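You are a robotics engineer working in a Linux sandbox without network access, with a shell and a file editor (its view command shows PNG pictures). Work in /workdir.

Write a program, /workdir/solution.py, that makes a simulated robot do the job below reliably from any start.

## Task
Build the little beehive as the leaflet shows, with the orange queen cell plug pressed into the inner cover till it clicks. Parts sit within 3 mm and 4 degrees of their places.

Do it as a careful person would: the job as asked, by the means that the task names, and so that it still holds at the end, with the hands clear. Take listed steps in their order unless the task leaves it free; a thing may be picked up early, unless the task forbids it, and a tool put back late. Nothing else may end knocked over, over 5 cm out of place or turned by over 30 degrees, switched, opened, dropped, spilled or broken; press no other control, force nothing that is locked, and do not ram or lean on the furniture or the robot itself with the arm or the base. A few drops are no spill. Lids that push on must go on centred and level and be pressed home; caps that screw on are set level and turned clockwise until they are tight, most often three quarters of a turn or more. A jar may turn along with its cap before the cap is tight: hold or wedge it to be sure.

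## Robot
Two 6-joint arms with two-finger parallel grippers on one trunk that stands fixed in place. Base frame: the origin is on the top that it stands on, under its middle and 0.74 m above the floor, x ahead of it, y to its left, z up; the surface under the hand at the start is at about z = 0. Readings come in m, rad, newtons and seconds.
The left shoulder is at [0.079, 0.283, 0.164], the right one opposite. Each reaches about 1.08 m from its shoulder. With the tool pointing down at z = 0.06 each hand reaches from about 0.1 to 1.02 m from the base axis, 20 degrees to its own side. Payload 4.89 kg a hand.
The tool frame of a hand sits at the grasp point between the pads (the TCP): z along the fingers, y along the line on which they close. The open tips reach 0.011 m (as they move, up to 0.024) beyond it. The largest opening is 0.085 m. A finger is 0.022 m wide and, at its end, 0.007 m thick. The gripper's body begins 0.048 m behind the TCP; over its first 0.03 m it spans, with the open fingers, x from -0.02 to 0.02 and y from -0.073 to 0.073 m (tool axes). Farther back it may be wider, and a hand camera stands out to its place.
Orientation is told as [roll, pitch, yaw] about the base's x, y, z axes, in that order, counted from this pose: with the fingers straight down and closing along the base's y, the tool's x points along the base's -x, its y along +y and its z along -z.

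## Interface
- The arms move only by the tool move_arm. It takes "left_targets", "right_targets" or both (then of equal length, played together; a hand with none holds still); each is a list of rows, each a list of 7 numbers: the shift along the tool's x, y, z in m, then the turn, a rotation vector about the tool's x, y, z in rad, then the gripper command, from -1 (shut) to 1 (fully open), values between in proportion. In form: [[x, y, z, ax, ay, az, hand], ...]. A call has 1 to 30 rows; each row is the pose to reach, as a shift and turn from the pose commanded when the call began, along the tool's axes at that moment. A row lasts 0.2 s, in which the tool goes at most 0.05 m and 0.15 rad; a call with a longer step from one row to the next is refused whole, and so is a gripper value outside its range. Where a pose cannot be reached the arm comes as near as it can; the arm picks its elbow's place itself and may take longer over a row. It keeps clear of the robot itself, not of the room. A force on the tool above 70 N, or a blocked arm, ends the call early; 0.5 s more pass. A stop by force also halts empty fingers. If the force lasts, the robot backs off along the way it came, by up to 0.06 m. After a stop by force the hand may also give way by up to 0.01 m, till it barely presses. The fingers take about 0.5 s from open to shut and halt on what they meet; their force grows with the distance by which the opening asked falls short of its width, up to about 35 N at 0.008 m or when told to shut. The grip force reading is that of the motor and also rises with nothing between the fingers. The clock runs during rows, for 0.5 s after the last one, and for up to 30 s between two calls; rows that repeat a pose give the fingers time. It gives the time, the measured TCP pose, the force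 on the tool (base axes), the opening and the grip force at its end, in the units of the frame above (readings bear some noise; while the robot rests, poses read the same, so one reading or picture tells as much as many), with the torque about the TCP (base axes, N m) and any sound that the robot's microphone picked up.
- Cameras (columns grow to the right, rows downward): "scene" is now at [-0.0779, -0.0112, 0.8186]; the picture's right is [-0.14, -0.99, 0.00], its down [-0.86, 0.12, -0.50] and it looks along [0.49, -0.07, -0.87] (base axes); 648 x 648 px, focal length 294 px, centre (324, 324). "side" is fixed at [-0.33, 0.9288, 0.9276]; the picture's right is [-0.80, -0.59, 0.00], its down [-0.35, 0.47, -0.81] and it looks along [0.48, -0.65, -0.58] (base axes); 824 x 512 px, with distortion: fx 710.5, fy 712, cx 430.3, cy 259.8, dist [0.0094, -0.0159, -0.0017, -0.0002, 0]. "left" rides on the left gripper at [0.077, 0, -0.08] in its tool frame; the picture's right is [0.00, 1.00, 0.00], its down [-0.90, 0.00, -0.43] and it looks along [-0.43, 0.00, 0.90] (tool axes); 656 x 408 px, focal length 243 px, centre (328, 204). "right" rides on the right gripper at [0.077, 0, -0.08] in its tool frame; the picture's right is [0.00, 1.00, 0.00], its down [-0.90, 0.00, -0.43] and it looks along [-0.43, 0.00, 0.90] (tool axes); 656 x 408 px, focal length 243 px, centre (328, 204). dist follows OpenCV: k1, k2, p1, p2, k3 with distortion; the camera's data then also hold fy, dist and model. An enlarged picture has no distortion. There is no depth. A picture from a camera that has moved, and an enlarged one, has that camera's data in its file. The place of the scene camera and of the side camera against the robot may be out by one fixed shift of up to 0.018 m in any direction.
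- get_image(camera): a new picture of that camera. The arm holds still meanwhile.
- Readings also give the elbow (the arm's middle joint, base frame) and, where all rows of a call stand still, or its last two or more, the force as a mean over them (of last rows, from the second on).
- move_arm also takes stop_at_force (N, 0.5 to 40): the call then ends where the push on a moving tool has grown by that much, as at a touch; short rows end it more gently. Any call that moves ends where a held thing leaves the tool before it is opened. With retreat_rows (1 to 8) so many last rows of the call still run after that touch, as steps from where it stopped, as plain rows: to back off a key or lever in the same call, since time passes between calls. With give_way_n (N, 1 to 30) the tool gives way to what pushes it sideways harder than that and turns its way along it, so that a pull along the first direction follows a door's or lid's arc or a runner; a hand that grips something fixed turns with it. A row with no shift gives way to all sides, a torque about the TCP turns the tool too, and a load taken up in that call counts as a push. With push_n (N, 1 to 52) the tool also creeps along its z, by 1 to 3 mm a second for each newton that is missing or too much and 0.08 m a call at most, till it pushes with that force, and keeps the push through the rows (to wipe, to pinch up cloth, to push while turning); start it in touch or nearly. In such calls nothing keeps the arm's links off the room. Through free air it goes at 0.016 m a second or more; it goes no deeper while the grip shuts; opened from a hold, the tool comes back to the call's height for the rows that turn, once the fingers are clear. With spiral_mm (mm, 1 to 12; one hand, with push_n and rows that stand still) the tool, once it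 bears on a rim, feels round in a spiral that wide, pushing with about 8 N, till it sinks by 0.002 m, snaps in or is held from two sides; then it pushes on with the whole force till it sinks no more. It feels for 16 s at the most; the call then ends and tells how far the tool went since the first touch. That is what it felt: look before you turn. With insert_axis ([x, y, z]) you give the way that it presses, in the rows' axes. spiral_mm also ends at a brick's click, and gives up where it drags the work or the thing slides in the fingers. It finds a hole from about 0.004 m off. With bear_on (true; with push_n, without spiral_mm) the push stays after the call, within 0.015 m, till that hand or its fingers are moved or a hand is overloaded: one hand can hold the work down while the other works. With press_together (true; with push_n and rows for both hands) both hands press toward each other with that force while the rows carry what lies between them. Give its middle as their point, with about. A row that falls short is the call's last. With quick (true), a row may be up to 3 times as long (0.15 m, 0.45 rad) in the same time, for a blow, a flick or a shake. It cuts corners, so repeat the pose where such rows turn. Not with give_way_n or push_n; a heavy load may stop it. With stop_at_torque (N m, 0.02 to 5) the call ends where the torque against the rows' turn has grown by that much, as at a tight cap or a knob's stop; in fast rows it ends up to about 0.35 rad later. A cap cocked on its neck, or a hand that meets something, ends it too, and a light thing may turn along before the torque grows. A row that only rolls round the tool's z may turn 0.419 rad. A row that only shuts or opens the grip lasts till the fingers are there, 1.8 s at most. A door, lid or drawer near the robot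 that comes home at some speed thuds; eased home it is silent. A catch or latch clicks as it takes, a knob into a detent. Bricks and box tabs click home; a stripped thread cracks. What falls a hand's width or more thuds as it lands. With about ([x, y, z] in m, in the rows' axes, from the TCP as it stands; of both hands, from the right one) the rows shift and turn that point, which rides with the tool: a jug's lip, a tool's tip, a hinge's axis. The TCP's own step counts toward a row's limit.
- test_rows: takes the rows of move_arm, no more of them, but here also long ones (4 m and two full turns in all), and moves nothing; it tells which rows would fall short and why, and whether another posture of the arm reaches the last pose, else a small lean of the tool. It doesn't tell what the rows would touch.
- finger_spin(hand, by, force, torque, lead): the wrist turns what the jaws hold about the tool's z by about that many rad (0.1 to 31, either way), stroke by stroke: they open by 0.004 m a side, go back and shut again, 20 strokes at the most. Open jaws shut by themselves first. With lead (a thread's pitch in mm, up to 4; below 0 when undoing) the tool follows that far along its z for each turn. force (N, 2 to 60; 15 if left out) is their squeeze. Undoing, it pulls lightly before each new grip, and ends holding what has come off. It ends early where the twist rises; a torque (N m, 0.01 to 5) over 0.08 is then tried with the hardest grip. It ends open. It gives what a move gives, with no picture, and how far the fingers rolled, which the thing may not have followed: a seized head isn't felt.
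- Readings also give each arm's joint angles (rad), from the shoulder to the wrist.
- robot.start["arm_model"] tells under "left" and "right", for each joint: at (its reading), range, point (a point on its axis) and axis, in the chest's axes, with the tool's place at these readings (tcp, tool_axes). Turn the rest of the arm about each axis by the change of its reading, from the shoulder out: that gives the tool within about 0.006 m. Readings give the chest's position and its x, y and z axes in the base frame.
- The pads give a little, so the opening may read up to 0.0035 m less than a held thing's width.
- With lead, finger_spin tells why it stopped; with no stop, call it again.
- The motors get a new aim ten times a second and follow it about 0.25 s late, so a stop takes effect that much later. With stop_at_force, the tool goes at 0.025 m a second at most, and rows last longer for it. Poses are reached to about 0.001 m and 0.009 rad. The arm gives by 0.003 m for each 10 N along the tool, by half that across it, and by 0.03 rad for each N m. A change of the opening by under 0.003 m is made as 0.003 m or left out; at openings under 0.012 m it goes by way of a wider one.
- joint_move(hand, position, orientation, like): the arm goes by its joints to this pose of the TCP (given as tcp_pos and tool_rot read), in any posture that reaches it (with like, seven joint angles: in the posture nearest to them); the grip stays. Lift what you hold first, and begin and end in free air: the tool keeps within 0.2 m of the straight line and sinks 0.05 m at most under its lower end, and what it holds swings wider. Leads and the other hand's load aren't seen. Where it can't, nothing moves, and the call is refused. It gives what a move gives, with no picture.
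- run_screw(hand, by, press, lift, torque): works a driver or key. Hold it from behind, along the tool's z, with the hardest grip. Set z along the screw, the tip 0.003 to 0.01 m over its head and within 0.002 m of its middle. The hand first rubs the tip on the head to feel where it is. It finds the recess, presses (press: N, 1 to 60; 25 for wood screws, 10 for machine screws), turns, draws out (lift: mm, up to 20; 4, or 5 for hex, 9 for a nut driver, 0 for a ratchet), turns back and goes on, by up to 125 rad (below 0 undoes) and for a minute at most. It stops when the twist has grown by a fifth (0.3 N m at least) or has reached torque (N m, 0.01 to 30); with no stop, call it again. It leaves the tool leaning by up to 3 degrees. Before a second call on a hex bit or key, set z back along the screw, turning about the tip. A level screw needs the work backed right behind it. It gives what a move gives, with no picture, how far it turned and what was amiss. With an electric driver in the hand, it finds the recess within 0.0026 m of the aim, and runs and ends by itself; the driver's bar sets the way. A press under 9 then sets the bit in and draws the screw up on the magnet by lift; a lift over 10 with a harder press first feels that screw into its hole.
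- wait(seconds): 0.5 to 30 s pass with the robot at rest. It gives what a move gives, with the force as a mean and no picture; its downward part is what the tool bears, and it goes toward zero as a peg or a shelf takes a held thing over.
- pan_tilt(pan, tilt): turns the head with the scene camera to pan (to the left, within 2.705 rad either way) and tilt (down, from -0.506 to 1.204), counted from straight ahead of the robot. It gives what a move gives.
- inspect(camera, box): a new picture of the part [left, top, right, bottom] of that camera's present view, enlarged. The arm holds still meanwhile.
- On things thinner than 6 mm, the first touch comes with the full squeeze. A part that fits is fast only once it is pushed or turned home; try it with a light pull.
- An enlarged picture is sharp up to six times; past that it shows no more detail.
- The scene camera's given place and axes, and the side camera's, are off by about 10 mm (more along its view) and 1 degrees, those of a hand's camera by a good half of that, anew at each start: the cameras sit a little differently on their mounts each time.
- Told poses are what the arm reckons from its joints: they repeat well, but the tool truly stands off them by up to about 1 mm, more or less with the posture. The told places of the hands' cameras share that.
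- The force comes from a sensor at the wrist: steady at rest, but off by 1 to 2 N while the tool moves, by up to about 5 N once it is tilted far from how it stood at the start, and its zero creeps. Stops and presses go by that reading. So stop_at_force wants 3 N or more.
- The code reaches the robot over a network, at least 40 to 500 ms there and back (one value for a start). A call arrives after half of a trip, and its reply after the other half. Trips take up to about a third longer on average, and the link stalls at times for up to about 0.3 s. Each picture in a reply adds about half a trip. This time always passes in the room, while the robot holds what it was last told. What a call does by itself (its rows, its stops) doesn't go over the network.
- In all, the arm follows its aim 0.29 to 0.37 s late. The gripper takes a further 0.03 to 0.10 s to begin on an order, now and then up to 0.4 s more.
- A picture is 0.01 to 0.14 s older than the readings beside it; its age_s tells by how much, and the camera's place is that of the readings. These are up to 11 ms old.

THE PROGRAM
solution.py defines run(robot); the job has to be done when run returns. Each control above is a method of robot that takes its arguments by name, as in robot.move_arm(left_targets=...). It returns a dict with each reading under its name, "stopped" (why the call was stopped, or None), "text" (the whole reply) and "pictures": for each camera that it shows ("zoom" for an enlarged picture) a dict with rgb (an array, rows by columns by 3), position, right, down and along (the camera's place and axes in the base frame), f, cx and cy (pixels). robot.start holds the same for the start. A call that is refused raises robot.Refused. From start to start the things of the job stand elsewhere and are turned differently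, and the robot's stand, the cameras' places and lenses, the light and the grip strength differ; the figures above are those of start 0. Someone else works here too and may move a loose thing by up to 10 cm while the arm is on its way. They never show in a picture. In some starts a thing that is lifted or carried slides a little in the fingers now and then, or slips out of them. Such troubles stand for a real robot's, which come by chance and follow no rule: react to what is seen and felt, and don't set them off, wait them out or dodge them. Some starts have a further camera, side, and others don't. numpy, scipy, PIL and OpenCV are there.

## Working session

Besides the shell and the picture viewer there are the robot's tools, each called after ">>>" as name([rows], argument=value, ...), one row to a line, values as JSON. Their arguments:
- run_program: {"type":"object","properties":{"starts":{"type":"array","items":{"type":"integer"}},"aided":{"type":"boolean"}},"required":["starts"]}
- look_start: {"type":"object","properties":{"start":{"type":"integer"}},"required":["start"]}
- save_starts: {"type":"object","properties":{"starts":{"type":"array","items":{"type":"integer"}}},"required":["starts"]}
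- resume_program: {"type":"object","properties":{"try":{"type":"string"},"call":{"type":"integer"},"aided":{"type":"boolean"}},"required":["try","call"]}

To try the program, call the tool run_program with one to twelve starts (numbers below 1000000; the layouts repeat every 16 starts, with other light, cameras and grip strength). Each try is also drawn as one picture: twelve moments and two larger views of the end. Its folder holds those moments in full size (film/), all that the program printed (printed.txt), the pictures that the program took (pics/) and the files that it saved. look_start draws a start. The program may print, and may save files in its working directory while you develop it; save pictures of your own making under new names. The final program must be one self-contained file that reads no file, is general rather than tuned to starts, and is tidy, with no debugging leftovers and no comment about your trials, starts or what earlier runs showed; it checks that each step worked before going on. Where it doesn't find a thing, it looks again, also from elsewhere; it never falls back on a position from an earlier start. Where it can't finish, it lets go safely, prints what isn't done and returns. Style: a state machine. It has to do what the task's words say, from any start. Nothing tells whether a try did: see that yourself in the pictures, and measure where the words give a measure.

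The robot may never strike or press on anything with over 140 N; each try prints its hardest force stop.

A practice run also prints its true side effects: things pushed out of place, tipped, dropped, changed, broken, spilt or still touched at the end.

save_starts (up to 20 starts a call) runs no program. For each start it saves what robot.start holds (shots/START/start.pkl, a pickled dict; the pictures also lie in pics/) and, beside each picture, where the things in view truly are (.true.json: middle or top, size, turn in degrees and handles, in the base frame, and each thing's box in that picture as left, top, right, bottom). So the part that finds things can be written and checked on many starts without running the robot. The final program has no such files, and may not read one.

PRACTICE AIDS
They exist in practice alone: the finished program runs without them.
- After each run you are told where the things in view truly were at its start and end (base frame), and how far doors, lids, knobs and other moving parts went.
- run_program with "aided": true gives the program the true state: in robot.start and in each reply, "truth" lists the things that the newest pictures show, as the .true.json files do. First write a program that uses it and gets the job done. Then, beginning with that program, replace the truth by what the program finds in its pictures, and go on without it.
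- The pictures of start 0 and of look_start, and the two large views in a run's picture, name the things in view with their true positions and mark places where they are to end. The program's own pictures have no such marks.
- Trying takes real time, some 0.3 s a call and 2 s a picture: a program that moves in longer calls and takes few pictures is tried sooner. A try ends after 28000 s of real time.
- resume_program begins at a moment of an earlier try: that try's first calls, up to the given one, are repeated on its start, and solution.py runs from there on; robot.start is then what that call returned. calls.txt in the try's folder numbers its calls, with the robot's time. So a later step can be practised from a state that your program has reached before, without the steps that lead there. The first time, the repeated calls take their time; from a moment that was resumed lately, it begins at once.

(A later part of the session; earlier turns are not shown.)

```bash
cd /workdir && cat src/80*
```

```text
# ---------------------------------------------------------------- the job, as a state machine

MOST_SETBACKS, MOST_STATES_PER_STEP = 10, 120


class Job:
    """Each state is a method that gives the next state. A setback leads to `recover`."""

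    def __init__(self, robot):
        self.robot, self.random, self.room = robot, np.random.default_rng(0), Room()
        readings = dict(robot.start)
        self.arms = {hand: Arm(robot, hand, readings, self.room, self.random) for hand in SIDES}
        for hand, arm in self.arms.items():
            arm.other = self.arms[OTHER[hand]]
        self.eyes = Eyes(robot, self.arms, self.room, self.random)
        self.surveyor = Surveyor(self.eyes, self.arms, self.room, self.random)
        self.planner = Planner(self.room, self.random)
        self.done = self.setbacks = self.states = self.jams = self.presses = 0
        self.plan = self.seat = self.picked_at = self.unladen = None
        self.oriented = False
        self.troubles = (Setback, robot.Refused, ValueError)

    def run(self):
        state = self.get_bearings
        while state:
            self.states += 1
            try:
                state = state()
            except self.troubles as setback:
                print(f'Setback: {setback}')
                self.setbacks += 1
                state = self.recover
            if state and (self.setbacks > MOST_SETBACKS or self.states > MOST_STATES_PER_STEP):
                state = self.give_up()

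    @property
    def step(self):
        return STEPS[self.done]

    @property
    def hive(self):
        return self.surveyor.hive

    @property
    def seats(self):
        return self.hive.where @ self.step.variants

    @property
    def holder(self):
        return next((arm for arm in self.arms.values() if arm.load), None)

    # ---- states

    def get_bearings(self):
        views = self.surveyor.get_bearings()
        self.oriented = True
        self.surveyor.survey([step.kind for step in STEPS], views)
        return self.choose

    def choose(self):
        """Ticks off a part that sits in its place, or decides how to take the next one."""
        if self.done == len(STEPS):
            return self.finish
        things = [thing for thing in self.room.things if thing.kind == self.step.kind]
        for thing in things:
            aside, above, angle = self._misfit(thing)
            if thing.kind == 'plug' and aside < 0.008 and above < 0.022 and angle < 20 * DEG:
                self.plan = Plan(0, None, thing, None)
                return self._tick_off(thing) if self.presses > 1 and above < 0.003 else self.press
            if self._sits(thing):
                return self._tick_off(thing)
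        if not things:
            raise Setback(f'the {self.step.name} is not to be seen')
        if self.step.kind == 'plug':
            things[0].where = squared_up(things[0].where)
        self.plan = self.planner.pick(things, self.arms.values(), self.seats, lambda thing: -20 * self._on_hive(thing))
        lying = [thing for thing in things if thing.corners[:, 2].max() < 0.07]
        if lying and (self.plan is None or self.plan.thing in lying and len(self.planner.mishaps) > 2):
            self.plan = Plan(0, None, lying[self.setbacks % len(lying)], None)
            return self.examine
        if self.plan is None:
            raise Setback(f'no hand can take the {self.step.name} as it stands')
        return self.reach

    def examine(self):
        """Looks closely at a part that no hand seems able to take."""
        thing = self.plan.thing
        return self.choose if self._measure_anew(thing, self.surveyor.close_views(thing)) > 0.005 else self.drag

    def drag(self):
        """Draws a part that cannot be taken where it lies to a roomier place, under the tips of the shut fingers."""
        thing = self.plan.thing
        self.planner.mishaps.clear()
        move = self.planner.roomier(thing)
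        choice = None if move is None else self.planner.dragging(thing, move, self.arms.values())
        if choice is None:
            raise Setback(f'no hand can take or shift the {self.step.name} as it lies')
        arm, tool = choice
        arm.other.rest()
        self._go(arm, tool @ shift(z=-APPROACH), 0)
        arm.line(tool @ shift(z=-0.015), 0.012)
        arm.line(tool @ shift(z=0.003), 0.003, stop_at_force=TOUCH)
        arm.line(shift(z=-0.002) @ arm.tool)
        arm.line(move @ arm.tool, 0.005, stop_at_force=3 * TOUCH)
        arm.line(arm.tool @ shift(z=-APPROACH), 0.012)
        self.room.things.remove(thing)
        raise Setback(f'the {self.step.name} had to be shifted')

    def reach(self):
        """Brings the open hand before the part and makes sure that the part is still there."""
        _, arm, thing, grip = self.plan
        way = way_in(thing.where @ grip.entry)
        if not arm.other.load:
            self._post_watcher(arm, thing, grip, self.planner.placing(arm, thing, grip, self.seats)[1], way)
        self._go(arm, way[0], grip.opening)
        views = self.eyes.views_of(samples(thing, self.hive) if self._on_hive(thing) else samples(thing), 0.035)
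        if self._measure_anew(thing, views) > 0.008 or self._sits(thing) or self.planner.picking(arm, thing, grip) > self.plan.cost + 21:
            return self.take_over if arm.other.load else self.choose
        return self.grasp

    def grasp(self):
        _, arm, thing, grip = self.plan
        self.unladen, following = arm.burden, self.draw_out if self._on_hive(thing) else self.lift
        way = way_in(thing.where @ grip.entry)
        arm.line(way[0])
        arm.line(way[1], 0.012)
        if arm.line(way[-1], 0.004, stop_at_force=TOUCH):
            if apart(arm.tool, way[-1])[0] > 0.004:
                self._back_out(arm, way[-1], f'the fingers met something on their way to the {self.step.name}')
            arm.line(arm.tool @ shift(z=-0.001))
        held_at = grip.tool @ shift(z=(inverse(way[-1]) @ arm.tool)[2, 3])
        arm.set_opening(0)
        if not -0.0045 < arm.width - grip.width < 0.003 + 0.03 * apart(grip.entry, grip.tool)[1]:
            arm.set_opening(max(grip.opening, min(WIDEST, arm.width + 0.008)))
            self._back_out(arm, way[-1], f'the fingers did not close on the {self.step.name}')
        arm.load, arm.hold, arm.grip = thing, inverse(held_at), grip._replace(tool=held_at)
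        if arm.other.load:
            self._let_go(arm.other)
            return self.carry
        self.picked_at = thing.where
        return following

    def draw_out(self):
        """Lifts a part a little way off the hive, and feels whether the hive comes along."""
        arm = self.holder
        down = arm.tool
        arm.line(shift(z=0.02) @ down, 0.004)
        arm.settle()
        if arm.burden - self.unladen > WEIGHTS.get(arm.load.kind, 1.3) + 2:
            arm.line(down, 0.003)
            self._let_go(arm)
            self.planner.mishaps.append((arm, down))
            raise Setback(f'the {self.step.name} sticks in the hive')
        return self.lift

    def lift(self):
        """Lifts the part straight up, over the tops of the others if the arm has the room."""
        arm = self.holder
        tools = np.array([shift(z=rise) @ arm.tool for rise in np.arange(0.01, max(0.03, HOVER - arm.load.bottom), 0.01)])
        joints = joints_for(arm.hand, tools)
        possible = np.isfinite(joints[:, 0])
        possible[possible] = (self.room.slack(arm.hand, joints[possible], arm.width, None, [arm.load], arm.other.balls) > (0, 0, 0, 0.01)).all(axis=1)
        possible[:4] = True
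        tools = tools[:np.argmin([*possible, False])]
        arm.follow([*tools[:3], *tools[3:][::-2][::-1]])
        return self.carry

    def carry(self):
        """Takes the part over its place, with the other hand's camera watching."""
        arm = self.holder
        self.seat = self.planner.placing(arm, arm.load, arm.grip, self.seats)[1]
        if self.seat is None:
            return self.offer
        self._post_watcher(arm, arm.load, arm.grip, self.seat)
        self._go(arm, way_down(arm.load.kind, self.seat, arm.grip.tool)[0])
        return self.align

    def offer(self):
        """Holds the part out to the other hand, since this grip cannot seat it."""
        arm = self.holder
        joints = self.planner.meeting(arm, self.seats)
        if joints is None:
            raise Setback(f'the {self.step.name} cannot change hands')
        arm.other.rest()
        self._go(arm, links(arm.hand, joints)[-1][0])
        self.eyes.go_and_see(arm.other, samples(arm.load), askance(arm.load.middle, arm.tool[:3, 1]))
        self.surveyor.measure_hold(arm, self.eyes.views_of(samples(arm.load), 0.05))
        return self.take_over

    def take_over(self):
        arm = self.holder
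        self.plan = self.planner.pick([arm.load], [arm.other], self.seats, lambda thing: 0)
        return self.reach if self.plan else self.offer

    def align(self):
        """Measures the part against the hive and corrects, till little is left to correct."""
        arm = self.holder
        self._measure_load(arm)
        self.seat = self._nearest_seat(arm.load)
        hover = way_down(arm.load.kind, self.seat, arm.grip.tool)[0]
        distance, angle = apart(arm.tool, hover)
        if angle > 60 * DEG or self.planner.seating(arm, arm.load, arm.grip, self.seat) == math.inf:
            return self.carry
        arm.line(hover, 0.02)
        return self.align if distance > 0.02 or angle > 7 * DEG else self.lower

    def lower(self):
        """Lowers the part by feel; one that stops short is lifted and aligned again."""
        arm, plug = self.holder, self.step.kind == 'plug'
        goal = way_down(arm.load.kind, self.seat, arm.grip.tool)[3]
        if self.jams:
            goal = shift(*self.random.normal(size=2) * 0.0004 * min(self.jams, 3)) @ goal
        heights = [arm.tool[2, 3] - goal[2, 3]]
        while heights[-1] > (0.001 if plug else -0.006):
            bottom = heights[-1] + self.seat[2, 3]
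            heights.append(heights[-1] - (0.0025 if 0.125 < bottom < 0.15 or heights[-1] < 0.03 else 0.005))
        arm.follow([shift(z=height) @ goal for height in heights[1:]], stop_at_force=TOUCH + 2 * min(self.jams, 3))
        if arm.tool[2, 3] - goal[2, 3] > (0.008 if plug else 0.003):
            self._measure_load(arm)
            if self._misfit(arm.load)[1] > {'plug': PLUG_PROUD + 0.008, 'cover': 0.003}.get(self.step.kind, 0.003 + 0.005 * (self.jams > 0)):
                self.jams += 1
                arm.line(shift(z=HOVER - arm.load.bottom) @ arm.tool, 0.01)
                return self.align
        return self.release

    def release(self):
        arm = self.holder
        self.plan, self.presses = Plan(0, arm, arm.load, arm.grip), 0
        self._let_go(arm)
        return self.check

    def press(self):
        """Presses the plug with the tips of the shut fingers till it clicks."""
        plug, options = self.plan.thing, []
        flush = self.hive.where @ self.step.seat @ shift(z=PLUG_TOP * MM)
        for arm, yaw, lean in itertools.product(self.arms.values(), np.arange(12) * math.pi / 6, (0, 10, 20)):
            tool = flush @ turn(z=yaw) @ turn(y=lean * DEG) @ FINGERS_DOWN @ shift(z=-tip_of(0))
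            joints = joints_for(arm.hand, tool)[0]
            if np.isfinite(joints).all():
                options.append((lean / 5 + np.linalg.norm((joints - arm.joints) * JOINT_LEVER), arm, tool))
        choice = cheapest(options, lambda arm, tool: self.planner.tightness(arm, [shift(z=0.05) @ tool, tool], 0, skip=[plug]))
        if choice is None:
            raise Setback('no hand can press the plug')
        _, arm, tool = choice
        arm.other.rest()
        self._go(arm, shift(z=0.05) @ tool, 0)
        arm.line(shift(z=self._misfit(plug)[1] + 0.008) @ tool, 0.01)
        for force in (22, 36):
            arm.line(shift(z=-0.018) @ tool, 0.002, stop_at_force=force)
            clicked = arm.heard_click
            arm.line(shift(z=0.006) @ arm.tool)
            if clicked:
                break
        self.presses += 1
        following = self._tick_off(plug) if clicked else self.check
        arm.line(shift(z=0.07) @ tool)
        arm.set_opening(WIDEST)
        return following

    def check(self):
        """Measures the part that has just been let go."""
        self._measure_anew(self.plan.thing, self.eyes.views_of(samples(self.plan.thing, self.hive)))
        return self.choose

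    def recover(self):
        """Looks at everything again and goes on from what is found."""
        if not self.oriented:
            return self.get_bearings
        if self.done == len(STEPS):
            return self.finish
        self.surveyor.survey([step.kind for step in STEPS[self.done:]])
        return self.carry if self.holder else self.choose

    def finish(self):
        if not rest_both(self.arms):
            raise Setback('the hands cannot get clear')
        print('The hive is built.')

    def give_up(self):
        """Puts down what is held, takes the hands clear and tells what is left."""
        for action in (self._put_back, functools.partial(rest_both, self.arms)):
            try:
                action()
            except self.troubles as setback:
                print(f'Setback: {setback}')
        print('Not done:', ', '.join(step.name for step in STEPS[self.done:]) or 'taking the hands clear')

    # ---- helpers of the states

    def _nearest_seat(self, thing):
        return min(self.seats, key=lambda seat: apart(seat, thing.where)[1])

    def _misfit(self, thing):
        """How far a thing is beside and above the present step's place, and how far it is turned from it."""
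        seat = self._nearest_seat(thing)
        offset = thing.middle - apply(seat, thing.shape.middle)
        angle = math.acos(min(1.0, thing.where[2, 2])) if thing.kind == 'plug' else apart(seat, thing.where)[1]
        return math.hypot(*offset[:2]), offset[2], angle

    def _sits(self, thing):
        aside, above, angle = self._misfit(thing)
        return math.hypot(aside, above) < 0.0027 and angle < 3.5 * DEG

    def _on_hive(self, thing):
        return not self.holder and self.hive.shape.box.depth(apply(inverse(self.hive.where), thing.middle * (1, 1, 0) + (0, 0, 0.05))) < 0

    def _measure_anew(self, thing, views):
        """Measures a part, held or loose; gives how far it is from where it was thought to be."""
        before, seat = thing.corners, None
        if self._on_hive(thing):
            self.surveyor.locate_hive(views)
            for view in views:
                self.surveyor.square_with_hive(view)
            seat = self._nearest_seat(thing)
        if self.holder:
            self.surveyor.measure_hold(self.holder, views)
        else:
            self.surveyor.measure(thing, views, *freedom(thing.kind, 0.006), seat)
            thing.where = squared_up(thing.where) if thing.kind == 'plug' else thing.where
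        return np.linalg.norm(thing.corners - before, axis=1).max()

    def _tick_off(self, thing):
        print(f'In place: {self.step.name}')
        self.room.things.remove(thing)
        self.done += 1
        self.hive.shape = hive_shape(STEPS[:self.done])
        self.setbacks = self.states = self.jams = 0
        self.planner.mishaps.clear()
        return self.choose

    def _go(self, arm, tool, opening=None):
        """Travels to a tool pose. If need be the other arm makes way, and this one draws back first to let it."""
        joints = joints_for(arm.hand, tool)[0]
        if np.isfinite(joints).all():
            if arm.travel(joints, opening):
                return
            for retreat in (False, True):
                if retreat:
                    arm.rest()
                if (arm.other.load or arm.other.make_way(joints)) and arm.travel(joints, opening):
                    return
        self.planner.mishaps += [(arm, tool)] * 3
        raise Setback(f'the {arm.hand} arm finds no way')

    def _post_watcher(self, arm, thing, grip, seat, way=()):
        """Takes the other hand out of this one's way, to where it sees the part over the hive from the side."""
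        down = way_down(thing.kind, seat, grip.tool)[::3] if seat is not None else []
        joints = joints_for(arm.hand, [*down, *way[::3]])
        clear_of = whole_arm(arm.hand, joints[np.isfinite(joints[:, 0])], grip.opening)
        if seat is None:
            self.eyes.go_and_see(arm.other, samples(thing), likeness([]), clear_of=clear_of)
            return
        hovering = thing.at(down[0] @ inverse(grip.tool))
        self.eyes.go_and_see(arm.other, samples(hovering, self.hive), askance(hovering.middle, down[0][:3, 1]), (0.3, 0.42),
                             np.vstack([clear_of, surface_balls(thing.shape, hovering.where)]), whole_arm(arm.hand, joints[0], grip.width))

    def _measure_load(self, arm):
        views = self.eyes.views_of(samples(arm.load, self.hive))
        self.surveyor.measure_hold(arm, views)
        self.surveyor.locate_hive(views)

    def _back_out(self, arm, tool, reason):
        self.planner.mishaps.append((arm, tool))
        arm.line(tool @ shift(z=-APPROACH), 0.012)
        raise Setback(reason)

    def _let_go(self, arm):
        arm.load = None
        arm.set_opening(arm.grip.release)
        arm.line(arm.tool @ shift(z=-APPROACH), 0.012)

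    def _put_back(self):
        arm = self.holder
        if arm:
            joints = joints_for(arm.hand, shift(z=0.06) @ self.picked_at @ arm.grip.tool)[0]
            if np.isfinite(joints).all():
                arm.travel(joints)
            arm.line(shift(z=-arm.load.bottom - 0.005) @ arm.tool, 0.004, stop_at_force=TOUCH)
            self._let_go(arm)


def run(robot):
    Job(robot).run()
```

```bash
cd /workdir && cat src/45* && cat dev/ev.py && ls runs | tail -40
```

```text
# ---------------------------------------------------------------- searching pictures for things

EDGE_WORTH = 0.01
LEVEL = np.array([1, 1, 1e-3, 1e-3, 1e-3, 1])


class Clues:
    """What a view says about a shape, less what other things account for; scores many poses at once."""

    def __init__(self, view, shape, others):
        self.view, self.shape = view, shape
        self.palette, self.face_layers = np.unique(shape.face_colours, return_inverse=True)
        self.verdicts = view.colours[self.palette].astype(np.float32)
        clear = view.clear_of_body()
        self.free = clear.copy()
        for other in others:
            for piece in other.shape.pieces:
                pixels, local = view.project(apply(other.where, piece.corners))
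                if local[:, 2].min() > 0.02:
                    outline = cv2.convexHull(np.int32(pixels / 2 + 0.25))
                    cv2.fillConvexPoly(self.free, outline, 0)
                    for colour, layer in zip(self.palette, self.verdicts):
                        if colour in (piece.colour, DARK) or other.kind == 'leaflet':
                            cv2.fillConvexPoly(layer, outline, -0.1)
        self.verdicts *= clear
        self.table = next(((other.middle[1], 0.62) for other in others if other.kind == 'floor'), (0, 0.85))
        self.maps = None

    def marks(self, colour):
        """The pixels that show a colour, and about how much surface they stand for."""
        layer = cv2.blur(self.verdicts[list(self.palette).index(colour)], (2, 2))
        rays = self.view.rays(2.0 * np.argwhere(layer > 0.4)[:, ::-1] + 0.5)
        eye = self.view.where[:3, 3]
        spots = eye + rays * (eye[2] - 0.05) / np.maximum(-rays[:, 2:], 1e-3)
        on_table = (np.abs(spots[:, :2] - (0.4, self.table[0])) < (0.44, self.table[1])).all(axis=1)
        return rays[on_table], (((spots[on_table] - eye) @ self.view.where[:3, 2] * 2 / self.view.focal) ** 2)

    def coarsen(self, grain, distance):
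        """Prepares maps whose pixels cover the grain at that distance, with a border that says nothing."""
        size = np.round(self.view.size * min(0.7, distance / (self.view.focal * grain))).astype(int)
        tones = cv2.resize(self.view.tones, size, interpolation=cv2.INTER_AREA)
        dx, dy = cv2.Sobel(tones, -1, 1, 0, scale=1 / 8), cv2.Sobel(tones, -1, 0, 1, scale=1 / 8)
        straight, slant = (dx * dx - dy * dy).sum(axis=2), 2 * (dx * dy).sum(axis=2)
        free = 0.4 + 0.6 * cv2.resize(self.free, size, interpolation=cv2.INTER_AREA)
        strength = free / (np.hypot(straight, slant) + 0.08 ** 2)
        layers = [cv2.resize(layer, size, interpolation=cv2.INTER_AREA) for layer in self.verdicts]
        layers += [straight * strength, slant * strength]
        self.maps = np.pad([cv2.GaussianBlur(layer, (0, 0), 0.8) for layer in layers], ((0, 0), (1, 1), (1, 1)))

    def _cells(self, local):
        rows, columns = self.maps.shape[1:]
        scale = (np.array([columns, rows]) - 2) / self.view.size
        nearness = 1 / np.maximum(local[:, 2], 0.01)
        u, v = (np.clip(local[:, k] * nearness * float(self.view.focal * scale[k])
                        + float((self.view.centre[k] + 0.5) * scale[k] + 1), 0, limit - 1).astype(np.int32)
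                for k, limit in enumerate((columns, rows)))
        return v * columns + u

    def scores(self, poses, faces=300, edges=200):
        shape, maps = self.shape, self.maps.reshape(len(self.maps), -1)
        local = np.float32(inverse(self.view.where) @ poses)
        axes, origins = local[:, :3, :3], local[:, :3, 3:]
        eyes = -(axes * origins).sum(axis=1)

        def facing(points, normals):
            return eyes @ np.float32(normals.T) - np.float32((points * normals).sum(axis=1))

        points = shape.face_points[:faces]
        verdicts = maps[self.face_layers[:faces], self._cells(axes @ np.float32(points.T) + origins)]
        total = (np.maximum(facing(points, shape.face_normals[:faces]), 0) * verdicts).mean(axis=1)
        total *= shape.face_area * len(shape.face_points) / np.linalg.norm(eyes - shape.middle, axis=1)

        points, normals = shape.edge_points[:edges], shape.edge_normals[:edges]
        first, second = facing(points, normals[:, 0]) > 0, facing(points, normals[:, 1]) > 0
        shown = (first != second) | (first & shape.edge_sharp[:edges])
        places, tangents = axes @ np.float32(points.T) + origins, axes @ np.float32(shape.edge_tangents[:edges].T)
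        x = places[:, 1] * tangents[:, 2] - places[:, 2] * tangents[:, 1]
        y = places[:, 2] * tangents[:, 0] - places[:, 0] * tangents[:, 2]
        cells = self._cells(places)
        match = (maps[-2, cells] * (x * x - y * y) + maps[-1, cells] * 2 * x * y) / (x * x + y * y + 1e-12)
        worth = min(EDGE_WORTH, shape.radius / 6) * len(shape.edge_points) / len(points)
        return total + worth * (shown * match) @ shape.edge_lengths[:edges]


def stances(kind, count, random, fallen):
    """Random poses over the origin in which a thing may stand, or lie if it has fallen."""
    shape = SHAPES[kind]
    yaws = turns(2, random.uniform(0, 2 * math.pi, count))
    if not fallen and kind != 'plug':
        return shift(z=MARKS[kind][1] * MM) @ yaws
    if kind == 'plug':
        sides = np.array([turn(x=-75 * DEG)] * 3 + [turn(x=math.pi)])
    else:
        sides = from_twist(np.c_[np.zeros((24, 3)), Rotation.create_group('O').as_rotvec()])
    leans = random.normal(size=(count, 2)) * random.choice((0.0, 0.15, 0.5), (count, 1)) * fallen
    poses = yaws @ from_twist(np.c_[np.zeros((count, 3)), leans, np.zeros(count)]) @ random.choice(sides, count)
    poses[:, 2, 3] = -(poses[:, 2, :3] @ shape.corners.T).min(axis=1)
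    poses[:, 2, 3] += fallen * random.choice((0, 0, 0.01, 0.025, 0.05, 0.14), count)
    return poses


def guesses(kind, clues, count, random, fallen):
    """Poses that put some point of the thing's telling colour on a pixel of that colour."""
    shape, colour = SHAPES[kind], MARKS[kind][0]
    found = []
    for clue in clues:
        rays, areas = clue.marks(colour)
        if len(rays):
            rays, eye = random.choice(rays, count, p=areas / areas.sum()), clue.view.where[:3, 3]
            poses = stances(kind, count, random, fallen)
            points = random.choice(shape.face_points[shape.face_colours == colour], count)
            points = np.einsum('ijk,ik->ij', poses[:, :3, :3], points) + poses[:, :3, 3]
            poses[:, :3, 3] += eye + rays * (points[:, 2:] - eye[2]) / rays[:, 2:] - points
            found.append(poses)
    return np.concatenate(found) if found else np.zeros((0, 4, 4))


def climb(clues, poses, pivot, spread, random, climbers=40, keep=3):
    """Lets the best of some poses climb to better scores; gives the best few that differ."""
    shape, count = clues[0].shape, 16
    best = None
    for grain, strides in ((1, (1, 0.7, 0.5)), (0.5, (0.4, 0.3, 0.2)), (0.25, (0.15, 0.1, 0.06))):
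        for clue in clues:
            places = poses[:, :3, :3] @ shape.middle + poses[:, :3, 3]
            distance = np.median(np.linalg.norm(places - clue.view.where[:3, 3], axis=1))
            clue.coarsen(grain * min(0.005, shape.radius / 8), distance)
        if best is None:
            best = np.concatenate([sum(clue.scores(part, 100, 60) for clue in clues)
                                   for part in np.array_split(poses, 1 + len(poses) // 2000)])
        poses = poses[np.argsort(-best)[:climbers]]
        for stride in strides:
            steps = random.normal(size=(len(poses) * count, 6)) * spread * stride * (random.random((len(poses) * count, 6)) < 0.6)
            steps[::count] = 0
            tries = np.repeat(poses, count, axis=0) @ pivot @ from_twist(steps) @ inverse(pivot)
            sunk = np.maximum(0, -0.003 - tries[:, 2, 3] - (tries[:, 2, :3] @ shape.corners.T).min(axis=1))
            scores = (sum(clue.scores(tries) for clue in clues) - sunk * shape.radius * len(clues)).reshape(-1, count)
            poses, best = tries.reshape(-1, count, 4, 4)[np.arange(len(poses)), scores.argmax(axis=1)], scores.max(axis=1)
        climbers, count = math.ceil(climbers / 2), count + 8
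    chosen = []
    for candidate in poses[np.argsort(-best)]:
        if all(mismatch(shape, candidate, other) > 0.005 for other in chosen):
            chosen.append(candidate)
    return chosen[:keep]


def mismatch(shape, first, second):
    """How far the corners of a shape's bounding box in one pose lie from the nearest ones in another."""
    gaps = apply(first, shape.box.corners)[:, None] - apply(second, shape.box.corners)
    return np.linalg.norm(gaps, axis=2).min(axis=1).max()


class Agreement:
    """How well views bear out a thing's pose: shares of its edges and of its colours, and how much of it they show."""

    def __init__(self, thing, views, others):
        shape, sums = thing.shape, np.zeros(4)
        for view in views:
            edges = Edges(view, shape, thing.where, others, 0.003)
            matched = edges.pull(thing.where, max(2, 0.002 / edges.pixel_size))[1]
            eye = apply(inverse(thing.where), view.where[:3, 3])
            facing = np.einsum('ij,ij->i', shape.face_normals, unit(eye - shape.face_points))[:2000]
            chosen = np.flatnonzero((facing > 0) & (shape.face_colours[:2000] != OTHER_COLOUR))
            chosen = chosen[view.in_sight(shape, thing.where, shape.face_points[chosen], others)]
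            cells = (view.project(apply(thing.where, shape.face_points[chosen]))[0] / 2 + 0.25).astype(int)
            areas = facing[chosen] * shape.face_area * len(shape.face_points) / len(facing)
            lengths = edges.lengths * np.where(edges.outline, 1, 0.5)
            sums += (lengths @ matched, lengths.sum(),
                     areas @ view.colours[shape.face_colours[chosen], cells[:, 1], cells[:, 0]], areas.sum())
        self.edges, self.colours = sums[0] / max(sums[1], 1e-9), sums[2] / max(sums[3], 1e-9)
        self.shown = sums[1] / (5 * shape.radius)
        self.score = sums[2] + 2 * min(EDGE_WORTH, shape.radius / 6) * (sums[0] - 0.3 * sums[1])


def best_fit(thing, poses, views, others, pivot, spread):
    """Fits a thing to the views' edges from each of some poses; gives the fit that agrees best, and its agreement."""
    fits = [thing.at(where) for where in poses]
    for fit in fits:
        adjust([(fit, views, pivot, spread)], (0.005, 0.003, 0.002), others)
    return max(((fit, Agreement(fit, views, others)) for fit in fits), key=lambda pair: pair[1].score)


def freedom(kind, reach):
    """The pivot and the spreads with which a loose thing may stray by about the reach."""
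    shape = SHAPES[kind]
    spread = np.repeat((reach, min(0.5, reach / shape.radius)), 3)
    return shift(*shape.middle), spread * (LEVEL if kind in ALWAYS_LEVEL else (1, 1, 0.6, 0.7, 0.7, 1))


def free_slots(kind, others):
    """Poses in the empty rack slots next to those in which other things stand."""
    slots = [other.where @ shift(*side * SLOT_PITCH[rack]) for rack, kinds in RACKS.items() if kind in kinds
             for other in others if other.kind in kinds and other.where[2, 2] > 0.95 for side in (-1, 1)]
    return [slot for slot in slots if all(np.linalg.norm(slot[:3, 3] - other.where[:3, 3]) > 0.02 for other in others)]


def find(kind, views, others, random, fallen=False):
    """Searches all of the table for a thing of some kind that is not among the others."""
    clues = [Clues(view, SHAPES[kind], others) for view in views]
    clues = sorted(clues, key=lambda clue: -clue.marks(MARKS[kind][0])[1].sum())[:5]
    poses = guesses(kind, clues, (12000 if fallen else 4000) // len(clues), random, fallen)
    if not len(poses):
        return None, None
    pivot, spread = freedom(kind, min(0.02, SHAPES[kind].radius / 4))
    on_its_head = (poses[:, 2, 2] < -0.7) & (kind == 'plug')
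    poses = [where for group in (poses[on_its_head], poses[~on_its_head]) if len(group)
             for where in climb(clues, group, pivot, spread, random, climbers=100 if fallen else 40)]
    if kind in ('frame', 'feeder', 'vent board', 'entrance board'):
        poses.append(poses[0] @ pivot @ turn(x=math.pi) @ inverse(pivot))
    return best_fit(Thing(kind, None), poses + free_slots(kind, others), [clue.view for clue in clues], others, pivot, spread)


def refind(thing, views, others, pivot, spread, random):
    """Searches round a thing's last pose, within about twice the spreads."""
    steps = random.normal(size=(1200, 6)) * spread * random.random((1200, 1)) * 1.5
    poses = thing.where @ pivot @ from_twist(steps) @ inverse(pivot)
    poses = climb([Clues(view, thing.shape, others) for view in views], poses, pivot, spread / 2, random, 12, 2)
    return best_fit(thing, [thing.where] + poses, views, others, pivot, spread)


def seen_alone(thing, view, random):
    """The pose that a thing seems to have in one view of a camera that may sit a little askew."""
    along = unit(thing.shape.middle - apply(inverse(thing.where), view.where[:3, 3]))
    pivot = pose(thing.shape.middle, Rotation.align_vectors([along], [UP])[0].as_matrix())
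    return refind(thing, [view], [], pivot, np.array([0.012, 0.012, 0.015, 0.02, 0.02, 0.03]), random)


def calibrate(camera, views, hive, spread, random):
    """Finds how a camera sits on its mount from its views of the hive, which may stray by the spread."""
    sightings = [(view, *seen_alone(hive, view, random)) for view in views]
    sightings = [(view, apply(inverse(view.where) @ seen.where, hive.shape.box.corners))
                 for view, seen, agreement in sightings if agreement.edges > 0.4]

    def misses(unknowns):
        corners = apply(hive.where @ from_twist(unknowns[6:]), hive.shape.box.corners)
        gaps = [apply(view.told @ from_twist(unknowns[:6]), local) - corners for view, local in sightings]
        return np.r_[np.ravel(gaps) / 0.002, unknowns / np.r_[camera.doubt, spread] / 2]

    best = least_squares(misses, np.r_[twist(camera.fix), np.zeros(6)], loss='cauchy', x_scale=0.01).x
    views = [view for (view, _), gaps in zip(sightings, misses(best)[:-12].reshape(-1, 24)) if np.abs(gaps).mean() < 1]
    camera.fix, hive.where = from_twist(best[:6]), hive.where @ from_twist(best[6:])
    adjust([(hive, views, np.eye(4), spread)], (0.003, 0.002, 0.002), cameras=[camera])
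    return len(views)
# ev.py run_dir [tr|ev] [from step]: analysis of a recorded run against the truth
exec(open('/workdir/dev/lib.py').read())
class Run:
        s.path=path; s.L=pickle.load(open(path+'/log.pkl','rb')); d=pickle.load(open(path+'/events.pkl','rb')); s.EV,s.VS,s.TR=d['EV'],d['VS'],d['TR']
        s.cams={n:Camera(n,pic(s.L[0][2]['pictures'][n])) for n in('scene','left','right')}
    def setup(s,snap):
        for n,c in s.cams.items(): c.fix=snap['fix'][n].copy(); c.table_colour=snap['cast'][n]
        things=[Thing(k,w.copy()) for k,w in snap['things']]
        for t in things:
            if t.kind=='floor': t.shape=hive_shape(STEPS[:snap['done']])
        return things
    def view(s,i):
        name,told,body=s.VS[i]; c=list(s.L[i][2]['pictures'].values())[0]
        v=View(s.cams[name],pic(c),told,body.astype(float)); v.idx=i; return v
    def truth(s,idxs):
        T={}
        for i in idxs:
            tr=s.L[i][2].get('truth') or []
            if isinstance(tr,dict): tr=tr.get('things',tr)
            for t in tr: T[(t['name'],tuple(np.round(t['centre'],2)))]=t
        return list(T.values())
if __name__=='__main__':
    r=Run(sys.argv[1]); mode=sys.argv[2] if len(sys.argv)>2 else 'tr'; lo=int(sys.argv[3]) if len(sys.argv)>3 else 0; hi=int(sys.argv[4]) if len(sys.argv)>4 else 99
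    if mode=='tr':
        line='';last=None; normal='choose choose reach grasp lift carry align lower release check'.split()
        by=collections.defaultdict(list)
        for x in r.TR: by[x[1]].append(x)
        r.TR=[x for d in by for x in by[d] if len(sys.argv)>3 or len(by[d])>12+3*(d==9) or any('!!' in y[5] or y[4]>6 for y in by[d] if y[0]!='get_bearings')]
        for n,d,a,b,cpu,x in r.TR:
            if not lo<=d<=hi: continue
            if d!=last: print(line); line=f'[{d}]'; last=d
            line+=f' {n}:{a}'+(f'({cpu}s)' if cpu>1.5 else '')+(f'<{x.strip()}>' if x else '')
        print(line)
    else:
        for j,e in enumerate(r.EV):
            if not lo<=e['before']['done']<=hi: continue
            T=r.truth(e['views']); A=r.setup(e['before' if e.get('failed') else 'after']); B=r.setup(e['before'])
            cams=''.join(r.VS[i][0][0] for i in e['views'])
            if e['name']=='measure':
                k=e['k']; t=A[k]; V=[r.view(i) for i in e['views']]; ag=Agreement(t,V,[o for o in A if o is not t])
                print(j,e['at'],t.kind,cams,'FAILED' if e.get('failed') else '','err',against_truth(t,T),'was',np.round(against_truth(B[k],T),1) if T and against_truth(B[k],T) is not None else None,'e%.2f c%.2f s%.2f'%(ag.edges,ag.colours,ag.shown))
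            elif e['name']=='locate_hive' and mode=='all':
                t=[t for t in A if t.kind=='floor'][0]; print(j,e['at'],'hive',cams,'FAILED' if e.get('failed') else '',against_truth(Thing('floor',t.where),T))
            elif e['name']=='_take_stock':
                print(j,e['at'],'stock',cams,'cpu %.1f'%e['cpu'],collections.Counter(t.kind for t in A).total())
                if mode=='all':
                    V=[r.view(i) for i in e['views']]
                    for t in A:
                        if t.kind in RACKS or t.kind=='floor': continue
                        ag=Agreement(t,V,[o for o in A if o is not t]); print('    ',t.kind,against_truth(t,T),'e%.2f c%.2f s%.2f'%(ag.edges,ag.colours,ag.shown))
039_start208
039_start209
039_start210
039_start211
040_start212
040_start213
040_start214
040_start215
040_start216
040_start217
040_start218
040_start219
040_start220
040_start221
040_start222
040_start223
041_start224
041_start225
041_start226
041_start227
041_start228
041_start229
041_start230
041_start231
041_start232
041_start233
041_start234
041_start235
042_start236
042_start237
042_start238
042_start239
042_start240
042_start241
042_start242
042_start243
042_start244
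042_start245
042_start246
042_start247
```

```bash
cd /workdir && cat src/20* src/60* && cat tmp/q7.py | head -60
```

```text
# ---------------------------------------------------------------- the kit, in mm
# The hive's frame: origin under the middle of the floor, x to the right and y to the back for
# someone who faces the landing board. Each part's origin lies under its middle.

TABLE, PINE, WHITE, YELLOW, BLUE, GREEN, RED, ORANGE, DARK, OTHER_COLOUR = range(10)
FLOOR_TOP, POST_TOP = 14, 136
BOARD_HEIGHT, NOTCH_FLOOR = 122, 100
NOTCHES = (-60, -20, 20, 60)
FRAME_HEIGHT, BAR_BOTTOM = 100, 88
COVER_TOP, KNOB_TOP, HOLE_X = 12, 28, -40
ROOF_TOP, HANDLE_TOP = 47, 67
PLUG_NECK, PLUG_TOP = 30, 42


def floor_shape():
    pieces = [block(PINE, (-115, 115), (-85, 85), (0, FLOOR_TOP)), block(YELLOW, (-50, 50), (-115, -85), (0, 10))]
    for sx, sy in itertools.product((-1, 1), repeat=2):
        for xs, ys, bevel_x, bevel_y in (((91, 109), (61, 79), (2, 0), (2, 0)),
                                         ((85, 91), (71.8, 79), (0, 0), (2, 0)),
                                         ((101.8, 109), (55, 61), (2, 0), (0, 0)),
                                         ((85, 92.2), (55, 62.2), (0, 2), (0, 2))):
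            pieces.append(block(PINE, np.multiply(xs, sx), np.multiply(ys, sy), (FLOOR_TOP, POST_TOP), bevel_x, bevel_y, 5))
    return Shape(pieces)


def toothed_board_shape(colour, entrance):
    pieces = [block(colour, (-90, 90), (-4, 4), (10 * entrance, NOTCH_FLOOR))]
    pieces += [block(colour, (21 * side, 90 * side), (-4, 4), (0, 10)) for side in (-1, 1) if entrance]
    limits = [-90] + [x + side * 12 for x in NOTCHES for side in (-1, 1)] + [90]
    for left, right in zip(limits[::2], limits[1::2]):
        bevels = (3 * (left > -90), 3 * (right < 90))
        pieces.append(block(colour, (left, right), (-4, 4), (NOTCH_FLOOR, BOARD_HEIGHT), bevels, bevel_z=6))
    return Shape(pieces)


def frame_shape():
    return Shape([block(PINE, (-11, 11), (-71, 71), (BAR_BOTTOM, FRAME_HEIGHT)),
                  block(PINE, (-8, 8), (-60.5, 60.5), (0, 8)),
                  block(YELLOW, (-4, 4), (-54.5, 54.5), (8, BAR_BOTTOM))]
                 + [block(PINE, (-8, 8), (54.5 * side, 60.5 * side), (8, BAR_BOTTOM)) for side in (-1, 1)])


def feeder_shape():
    return Shape([block(GREEN, (-11, 11), (-71, 71), (BAR_BOTTOM, FRAME_HEIGHT)),
                  block(GREEN, (-15, 15), (-60, 60), (0, 76))]
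                 + [block(GREEN, (-6, 6), (50 * side, 57 * side), (76, BAR_BOTTOM)) for side in (-1, 1)])


def cover_shape():
    return Shape([block(PINE, (-83.5, 83.5), (-61.5, 61.5), (0, 6)),
                  block(PINE, (-109, 109), (-79, 79), (6, COVER_TOP)),
                  round_piece(OTHER_COLOUR, ((11, COVER_TOP), (11, KNOB_TOP - 2), (9, KNOB_TOP))),
                  round_piece(OTHER_COLOUR, ((6.5, COVER_TOP), (6.5, COVER_TOP + 0.25)), HOLE_X)])


def roof_shape():
    pieces = [block(RED, (-113, 113), (-83, 83), (40, ROOF_TOP)), block(OTHER_COLOUR, (-34.5, 34.5), (-7.5, 7.5), (ROOF_TOP, HANDLE_TOP))]
    for side in (-1, 1):
        pieces.append(block(RED, (-118, 118), (83 * side, 88 * side), (0, ROOF_TOP), (-3, -3), (0, -2.5), ROOF_TOP))
        pieces.append(block(RED, (113 * side, 118 * side), (-83, 83), (0, ROOF_TOP), (0, -3), (0, 0), ROOF_TOP))
    return Shape(pieces)


def plug_shape():
    return Shape([round_piece(ORANGE, ((11, PLUG_NECK), (11, PLUG_TOP - 1), (10, PLUG_TOP))),
                  round_piece(ORANGE, ((5.5, 18), (6, 19), (6, PLUG_NECK))),
                  round_piece(OTHER_COLOUR, ((1.5, 0), (4.2, 4), (4.2, 18)))], spacing=1.0)


def leaflet_shape():
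    return Shape([Piece(WHITE, [(x, y + back, z) for x in (-210, 210) for y, z in ((-96, 0), (56, 263)) for back in (0, 3)]),
                  Piece(OTHER_COLOUR, [(x, y, z) for x in (-205, 205) for y, z in ((-92, 0), (96, 0), (20, 193))])], spacing=6)


SHAPES = {
    'floor': floor_shape(),
    'vent board': toothed_board_shape(WHITE, entrance=False),
    'side board': Shape([block(BLUE, (-59.5, 59.5), (-4, 4), (0, BOARD_HEIGHT))]),
    'entrance board': toothed_board_shape(YELLOW, entrance=True),
    'frame': frame_shape(),
    'feeder': feeder_shape(),
    'cover': cover_shape(),
    'plug': plug_shape(),
    'roof': roof_shape(),
    'leaflet': leaflet_shape(),
    'cell block': Shape([block(OTHER_COLOUR, (-22, 22), (-22, 22), (0, 34)), round_piece(DARK, ((6.5, 34), (6.5, 34.25)))], spacing=1.5),
    'board rack': Shape([block(OTHER_COLOUR, (-55, 55), (-86, 86), (0, 26))], spacing=20),
    'frame rack': Shape([block(OTHER_COLOUR, (-66, 66), (-45, 45), (0, 22))], spacing=20),
}
# For each kind: the colour that gives it away, and the height at which it stands when upright.
MARKS = {'floor': (PINE, 0), 'vent board': (WHITE, 8), 'side board': (BLUE, 8), 'entrance board': (YELLOW, 8),
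         'frame': (PINE, 8), 'feeder': (GREEN, 0), 'cover': (PINE, 0), 'plug': (ORANGE, 0), 'roof': (RED, 0),
         'leaflet': (WHITE, 0), 'cell block': (DARK, 0)}
# What the heavier parts weigh, in N.
WEIGHTS = {'feeder': 3.0, 'cover': 2.0, 'roof': 3.5}
ALWAYS_LEVEL = ('floor', 'leaflet', 'cell block')
RACKS = {'board rack': ('vent board', 'side board', 'side board', 'entrance board'), 'frame rack': ('frame',) * 3}
SLOT_PITCH = {'board rack': np.array([0, 0.044, 0]), 'frame rack': np.array([0.046, 0, 0])}


class Thing:
    """A thing of some kind and where it is believed to be."""

    def __init__(self, kind, where, shape=None):
        self.kind, self.where, self.shape = kind, where, shape or SHAPES[kind]

    def at(self, where):
        return Thing(self.kind, where, self.shape)

    @property
    def middle(self):
        return apply(self.where, self.shape.middle)

    @property
    def corners(self):
        return apply(self.where, self.shape.box.corners)

    @property
    def bottom(self):
        return apply(self.where, self.shape.corners)[:, 2].min()


class Step:
    """A step of the leaflet: a part, its place in the hive, and the turns about its upright that look the same."""

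    def __init__(self, name, kind, x, y, z, yaw=0, symmetry=2):
        self.name, self.kind, self.seat = name, kind, shift(x * MM, y * MM, z * MM) @ turn(z=yaw * DEG)
        self.variants = self.seat @ turns(2, np.arange(symmetry) * 2 * math.pi / symmetry)


FRAME_SEAT, COVER_SEAT, ROOF_SEAT = FLOOR_TOP + NOTCH_FLOOR - BAR_BOTTOM, POST_TOP - 6, 120
STEPS = (
    Step('white vent board', 'vent board', 0, 67, FLOOR_TOP),
    Step('left blue side board', 'side board', -97, 0, FLOOR_TOP, yaw=90),
    Step('right blue side board', 'side board', 97, 0, FLOOR_TOP, yaw=90),
    Step('yellow entrance board', 'entrance board', 0, -67, FLOOR_TOP),
    Step('first wax frame', 'frame', NOTCHES[0], 0, FRAME_SEAT),
    Step('second wax frame', 'frame', NOTCHES[1], 0, FRAME_SEAT),
    Step('third wax frame', 'frame', NOTCHES[2], 0, FRAME_SEAT),
    Step('fondant feeder', 'feeder', NOTCHES[3], 0, FRAME_SEAT),
    Step('inner cover', 'cover', 0, 0, COVER_SEAT, symmetry=1),
    Step('queen cell plug', 'plug', HOLE_X, 0, COVER_SEAT + COVER_TOP - PLUG_NECK, symmetry=24),
    Step('roof', 'roof', 0, 0, ROOF_SEAT),
)


def hive_shape(steps):
    """The floor with the parts of these steps in their places, without those that the cover hides."""
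    covered = any(step.kind == 'cover' for step in steps)
    return Shape(SHAPES['floor'].pieces + [piece.placed(step.seat) for step in steps for piece in SHAPES[step.kind].pieces
                                           if not (covered and step.kind in ('frame', 'feeder'))])


# ---------------------------------------------------------------- taking pictures from good places


def samples(*things):
    """Points spread over the surfaces of things."""
    return np.vstack([apply(thing.where, thing.shape.face_points[:60]) for thing in things])


class Eyes:
    """The three cameras."""

    def __init__(self, robot, arms, room, random):
        self.robot, self.arms, self.room, self.random = robot, arms, room, random
        self.scene = Camera('scene', robot.start['pictures']['scene'])
        self.cameras = [self.scene] + [arm.camera for arm in arms.values()]
        for camera in self.cameras:
            self.view(camera).learn_colour_cast()

    def view(self, camera, picture=None):
        """A picture as taken just now; without one, just what the camera would have in its field."""
        told = told_pose(camera.first_picture) if camera is self.scene else self.arms[camera.name].tool @ CAMERA
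        body = [balls[0] for arm in self.arms.values() for balls in body_balls(arm.hand, arm.joints, arm.width)]
        return View(camera, picture or camera.first_picture, told, np.vstack(body + [MAST]))

    def take(self, camera, points=None, margin=0.02):
        """A new picture, enlarged as far as it still shows the points with a margin round them."""
        field = self.view(camera)
        if points is not None:
            pixels, local = field.project(points)
            border = margin * field.focal / np.maximum(local[:, 2:], 0.02)
            low, high = np.clip([(pixels - border).min(axis=0), (pixels + border).max(axis=0)], 0, field.size)
            half = max(1 / 6, *((high - low) / field.size)) * field.size / 2
            if half[0] < 0.42 * field.size[0]:
                middle = np.clip((low + high) / 2, half, field.size - half)
                box = [int(round(value)) for value in (*(middle - half), *(middle + half))]
                return self.view(camera, self.robot.inspect(camera=camera.name, box=box)['pictures']['zoom'])
        return self.view(camera, self.robot.get_image(camera=camera.name)['pictures'][camera.name])

    def views_of(self, points, margin=0.02):
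        """New pictures from each camera that has a fair share of the points in sight."""
        self.arms['left'].settle()
        fields = [self.view(camera) for camera in self.cameras]
        cameras = [field.camera for field in fields if (field.shows(points) & self.room.unhidden(field.where[:3, 3], points)).mean() > 0.06]
        return [self.take(camera, points, margin) for camera in cameras or [self.scene]]

    def _vantages(self, target, distances, count=2500):
        """Random poses of a hand whose camera has the target a little above the middle of its picture."""
        bearing, roll = self.random.uniform(-math.pi, math.pi, (2, count))
        steepness = self.random.uniform(8 * DEG, 65 * DEG, count)
        cameras = shift(*target) @ turns(2, bearing) @ turns(0, math.pi - steepness) @ turns(2, roll)
        cameras[:, :3, 3] -= cameras[:, :3, 2] * self.random.uniform(*distances, (count, 1))
        return cameras @ turn(x=-9 * DEG) @ inverse(CAMERA)

    def go_and_see(self, arm, points, dislike, distances=(0.27, 0.36), clear_of=None, in_the_way=None):
        """Takes a hand to where its camera sees the points well; tells whether it found a place.

        `dislike` gives a cost for a batch of camera poses. The arm keeps away from the balls `clear_of`
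        and looks past the balls `in_the_way`; both are the other arm as it stands if left out.
        """
        present = arm.other.balls
        clear_of = present if clear_of is None else np.vstack([clear_of, present])
        in_the_way = present if in_the_way is None else in_the_way
        joints = joints_for(arm.hand, self._vantages((points.min(axis=0) + points.max(axis=0)) / 2, distances))
        joints = np.vstack([arm.joints, SPARE_POSTURES, joints[((joints > JOINT_LOW + 0.1) & (joints < JOINT_HIGH - 0.1)).all(axis=1)]])
        tools = links(arm.hand, joints)[-1]
        crowded = gap_between(balls_at(tools, rod((0, 0, -0.01), (0, 0, -0.25), 0.04, 2)), clear_of[clear_of[:, 3] > 0.015]) < 0.04
        costs = (dislike(tools @ CAMERA) + 0.4 * np.linalg.norm((joints - arm.joints) * JOINT_LEVER, axis=1)
                 + 0.3 * np.linalg.norm((joints - REST) * JOINT_LEVER, axis=1) + 0.25 * (np.arange(len(joints)) > 0))
        fingers = hand_balls(round(WIDEST / MM))

        @functools.cache
        def surcharge(k):
            spare = self.room.slack(arm.hand, joints[k], WIDEST, other=clear_of)[0]
            if (spare < (0, 0.015, 0.035, 0.021)).any():
                return math.inf
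            body = np.vstack([balls_at(tools[k:k + 1], fingers)[0], in_the_way])
            field = View(arm.camera, arm.camera.first_picture, tools[k] @ CAMERA, body)
            seen = field.shows(points) & self.room.unhidden(field.where[:3, 3], points)
            too_far = max(0.0, np.linalg.norm(points.mean(axis=0) - field.where[:3, 3]) - distances[1])
            return 3 * max(0.0, 1 - seen.mean() / 0.45) + 4 * too_far + np.interp(spare[3], (0.02, 0.04), (3, 0))

        options = {k: (cost, k) for k, cost in enumerate(costs) if not crowded[k]}
        for _ in range(4):
            choice = cheapest(options.values(), surcharge, 15)
            if choice is None:
                break
            if choice[1] == 0 and arm.opening == WIDEST or arm.travel(joints[choice[1]], WIDEST):
                return True
            del options[choice[1]]
        return False


def likeness(earlier):
    """A dislike for camera poses that are close to those of some earlier views."""
    def dislike(cameras):
        gaps = [np.linalg.norm(cameras[:, :3, 3] - view.told[:3, 3], axis=1) / 0.2
                + 0.4 * np.linalg.norm(cameras[:, :3, 0] - view.told[:3, 0], axis=1) for view in earlier]
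        return 2 * np.maximum(0, 1.6 - np.min(gaps + [np.full(len(cameras), 1.6)], axis=0))
    return dislike


def askance(target, axis):
    """A dislike for camera poses that do not see the target along an axis, from either side."""
    return lambda cameras: 2 * (1 - np.abs(unit(cameras[:, :3, 3] - target) @ axis))
# offline pick plans at the last recorded survey of some runs
exec(open('/workdir/dev/fake.py').read().split("if __name__")[0])
exec(open('/workdir/dev/ev.py').read().split("if __name__")[0].split("read())",1)[1])
def job_at(p,which=-1):
    r=Run('runs/'+p); e=[e for e in r.EV if e['name']=='_take_stock'][which]; A=r.setup(e['after'])
    if all(t.kind!='cell block' for t in A):
        e0=[e for e in r.EV if e['name']=='_take_stock'][0]; t=[t for t in r.truth(e0['views']) if t['name']=='cell block'][0]
        A.append(Thing('cell block',shift(*t['centre'][:2])@turn(z=t['yaw']*DEG)))
    d=dict(r.L[0][2]); d['pictures']={n:pic(c) for n,c in d['pictures'].items()}
    last=[x[2] for x in r.L[:e['at']+1] if 'left_tcp_pos' in x[2]][-1]; d.update({k:v for k,v in last.items() if k!='pictures'})
    F=Fake(d); job=F.job=Job(F); job.room.things=A; job.done=e['after']['done']; job.surveyor.hive=[t for t in A if t.kind=='floor'][0]
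    y=job.hive.middle[1]; job.room.side_walls=(min(y-.66,-.5),max(y+.66,.5))
    return job
if __name__=='__main__':
  for p in sys.argv[1:]:
    job=job_at(p); k=job.step.kind
    t=min([t for t in job.room.things if t.kind==k],key=lambda t:abs(t.where[2,2])+t.middle[2]*5)
    if k=='plug': t.where=squared_up(t.where)
    t0=time.process_time(); O=job.planner.openings(t,job.arms.values()); t1=time.process_time()
    plan=job.planner.pick([t],job.arms.values(),job.seats,lambda t:0); t2=time.process_time()
    ok=sum(job.planner.picking(*o[1:])<math.inf for o in O)
    print(p,k,t.middle,len(O),ok,'cpu %.1f %.1f'%(t1-t0,t2-t1),plan and (round(plan.cost,1),plan.arm.hand,round(plan.grip.flaw,1),round(apart(plan.grip.entry,plan.grip.tool)[1]/DEG),round(job.planner.picking(*plan[1:]),1),(t.where@plan.grip.entry)[:3,2]))
```

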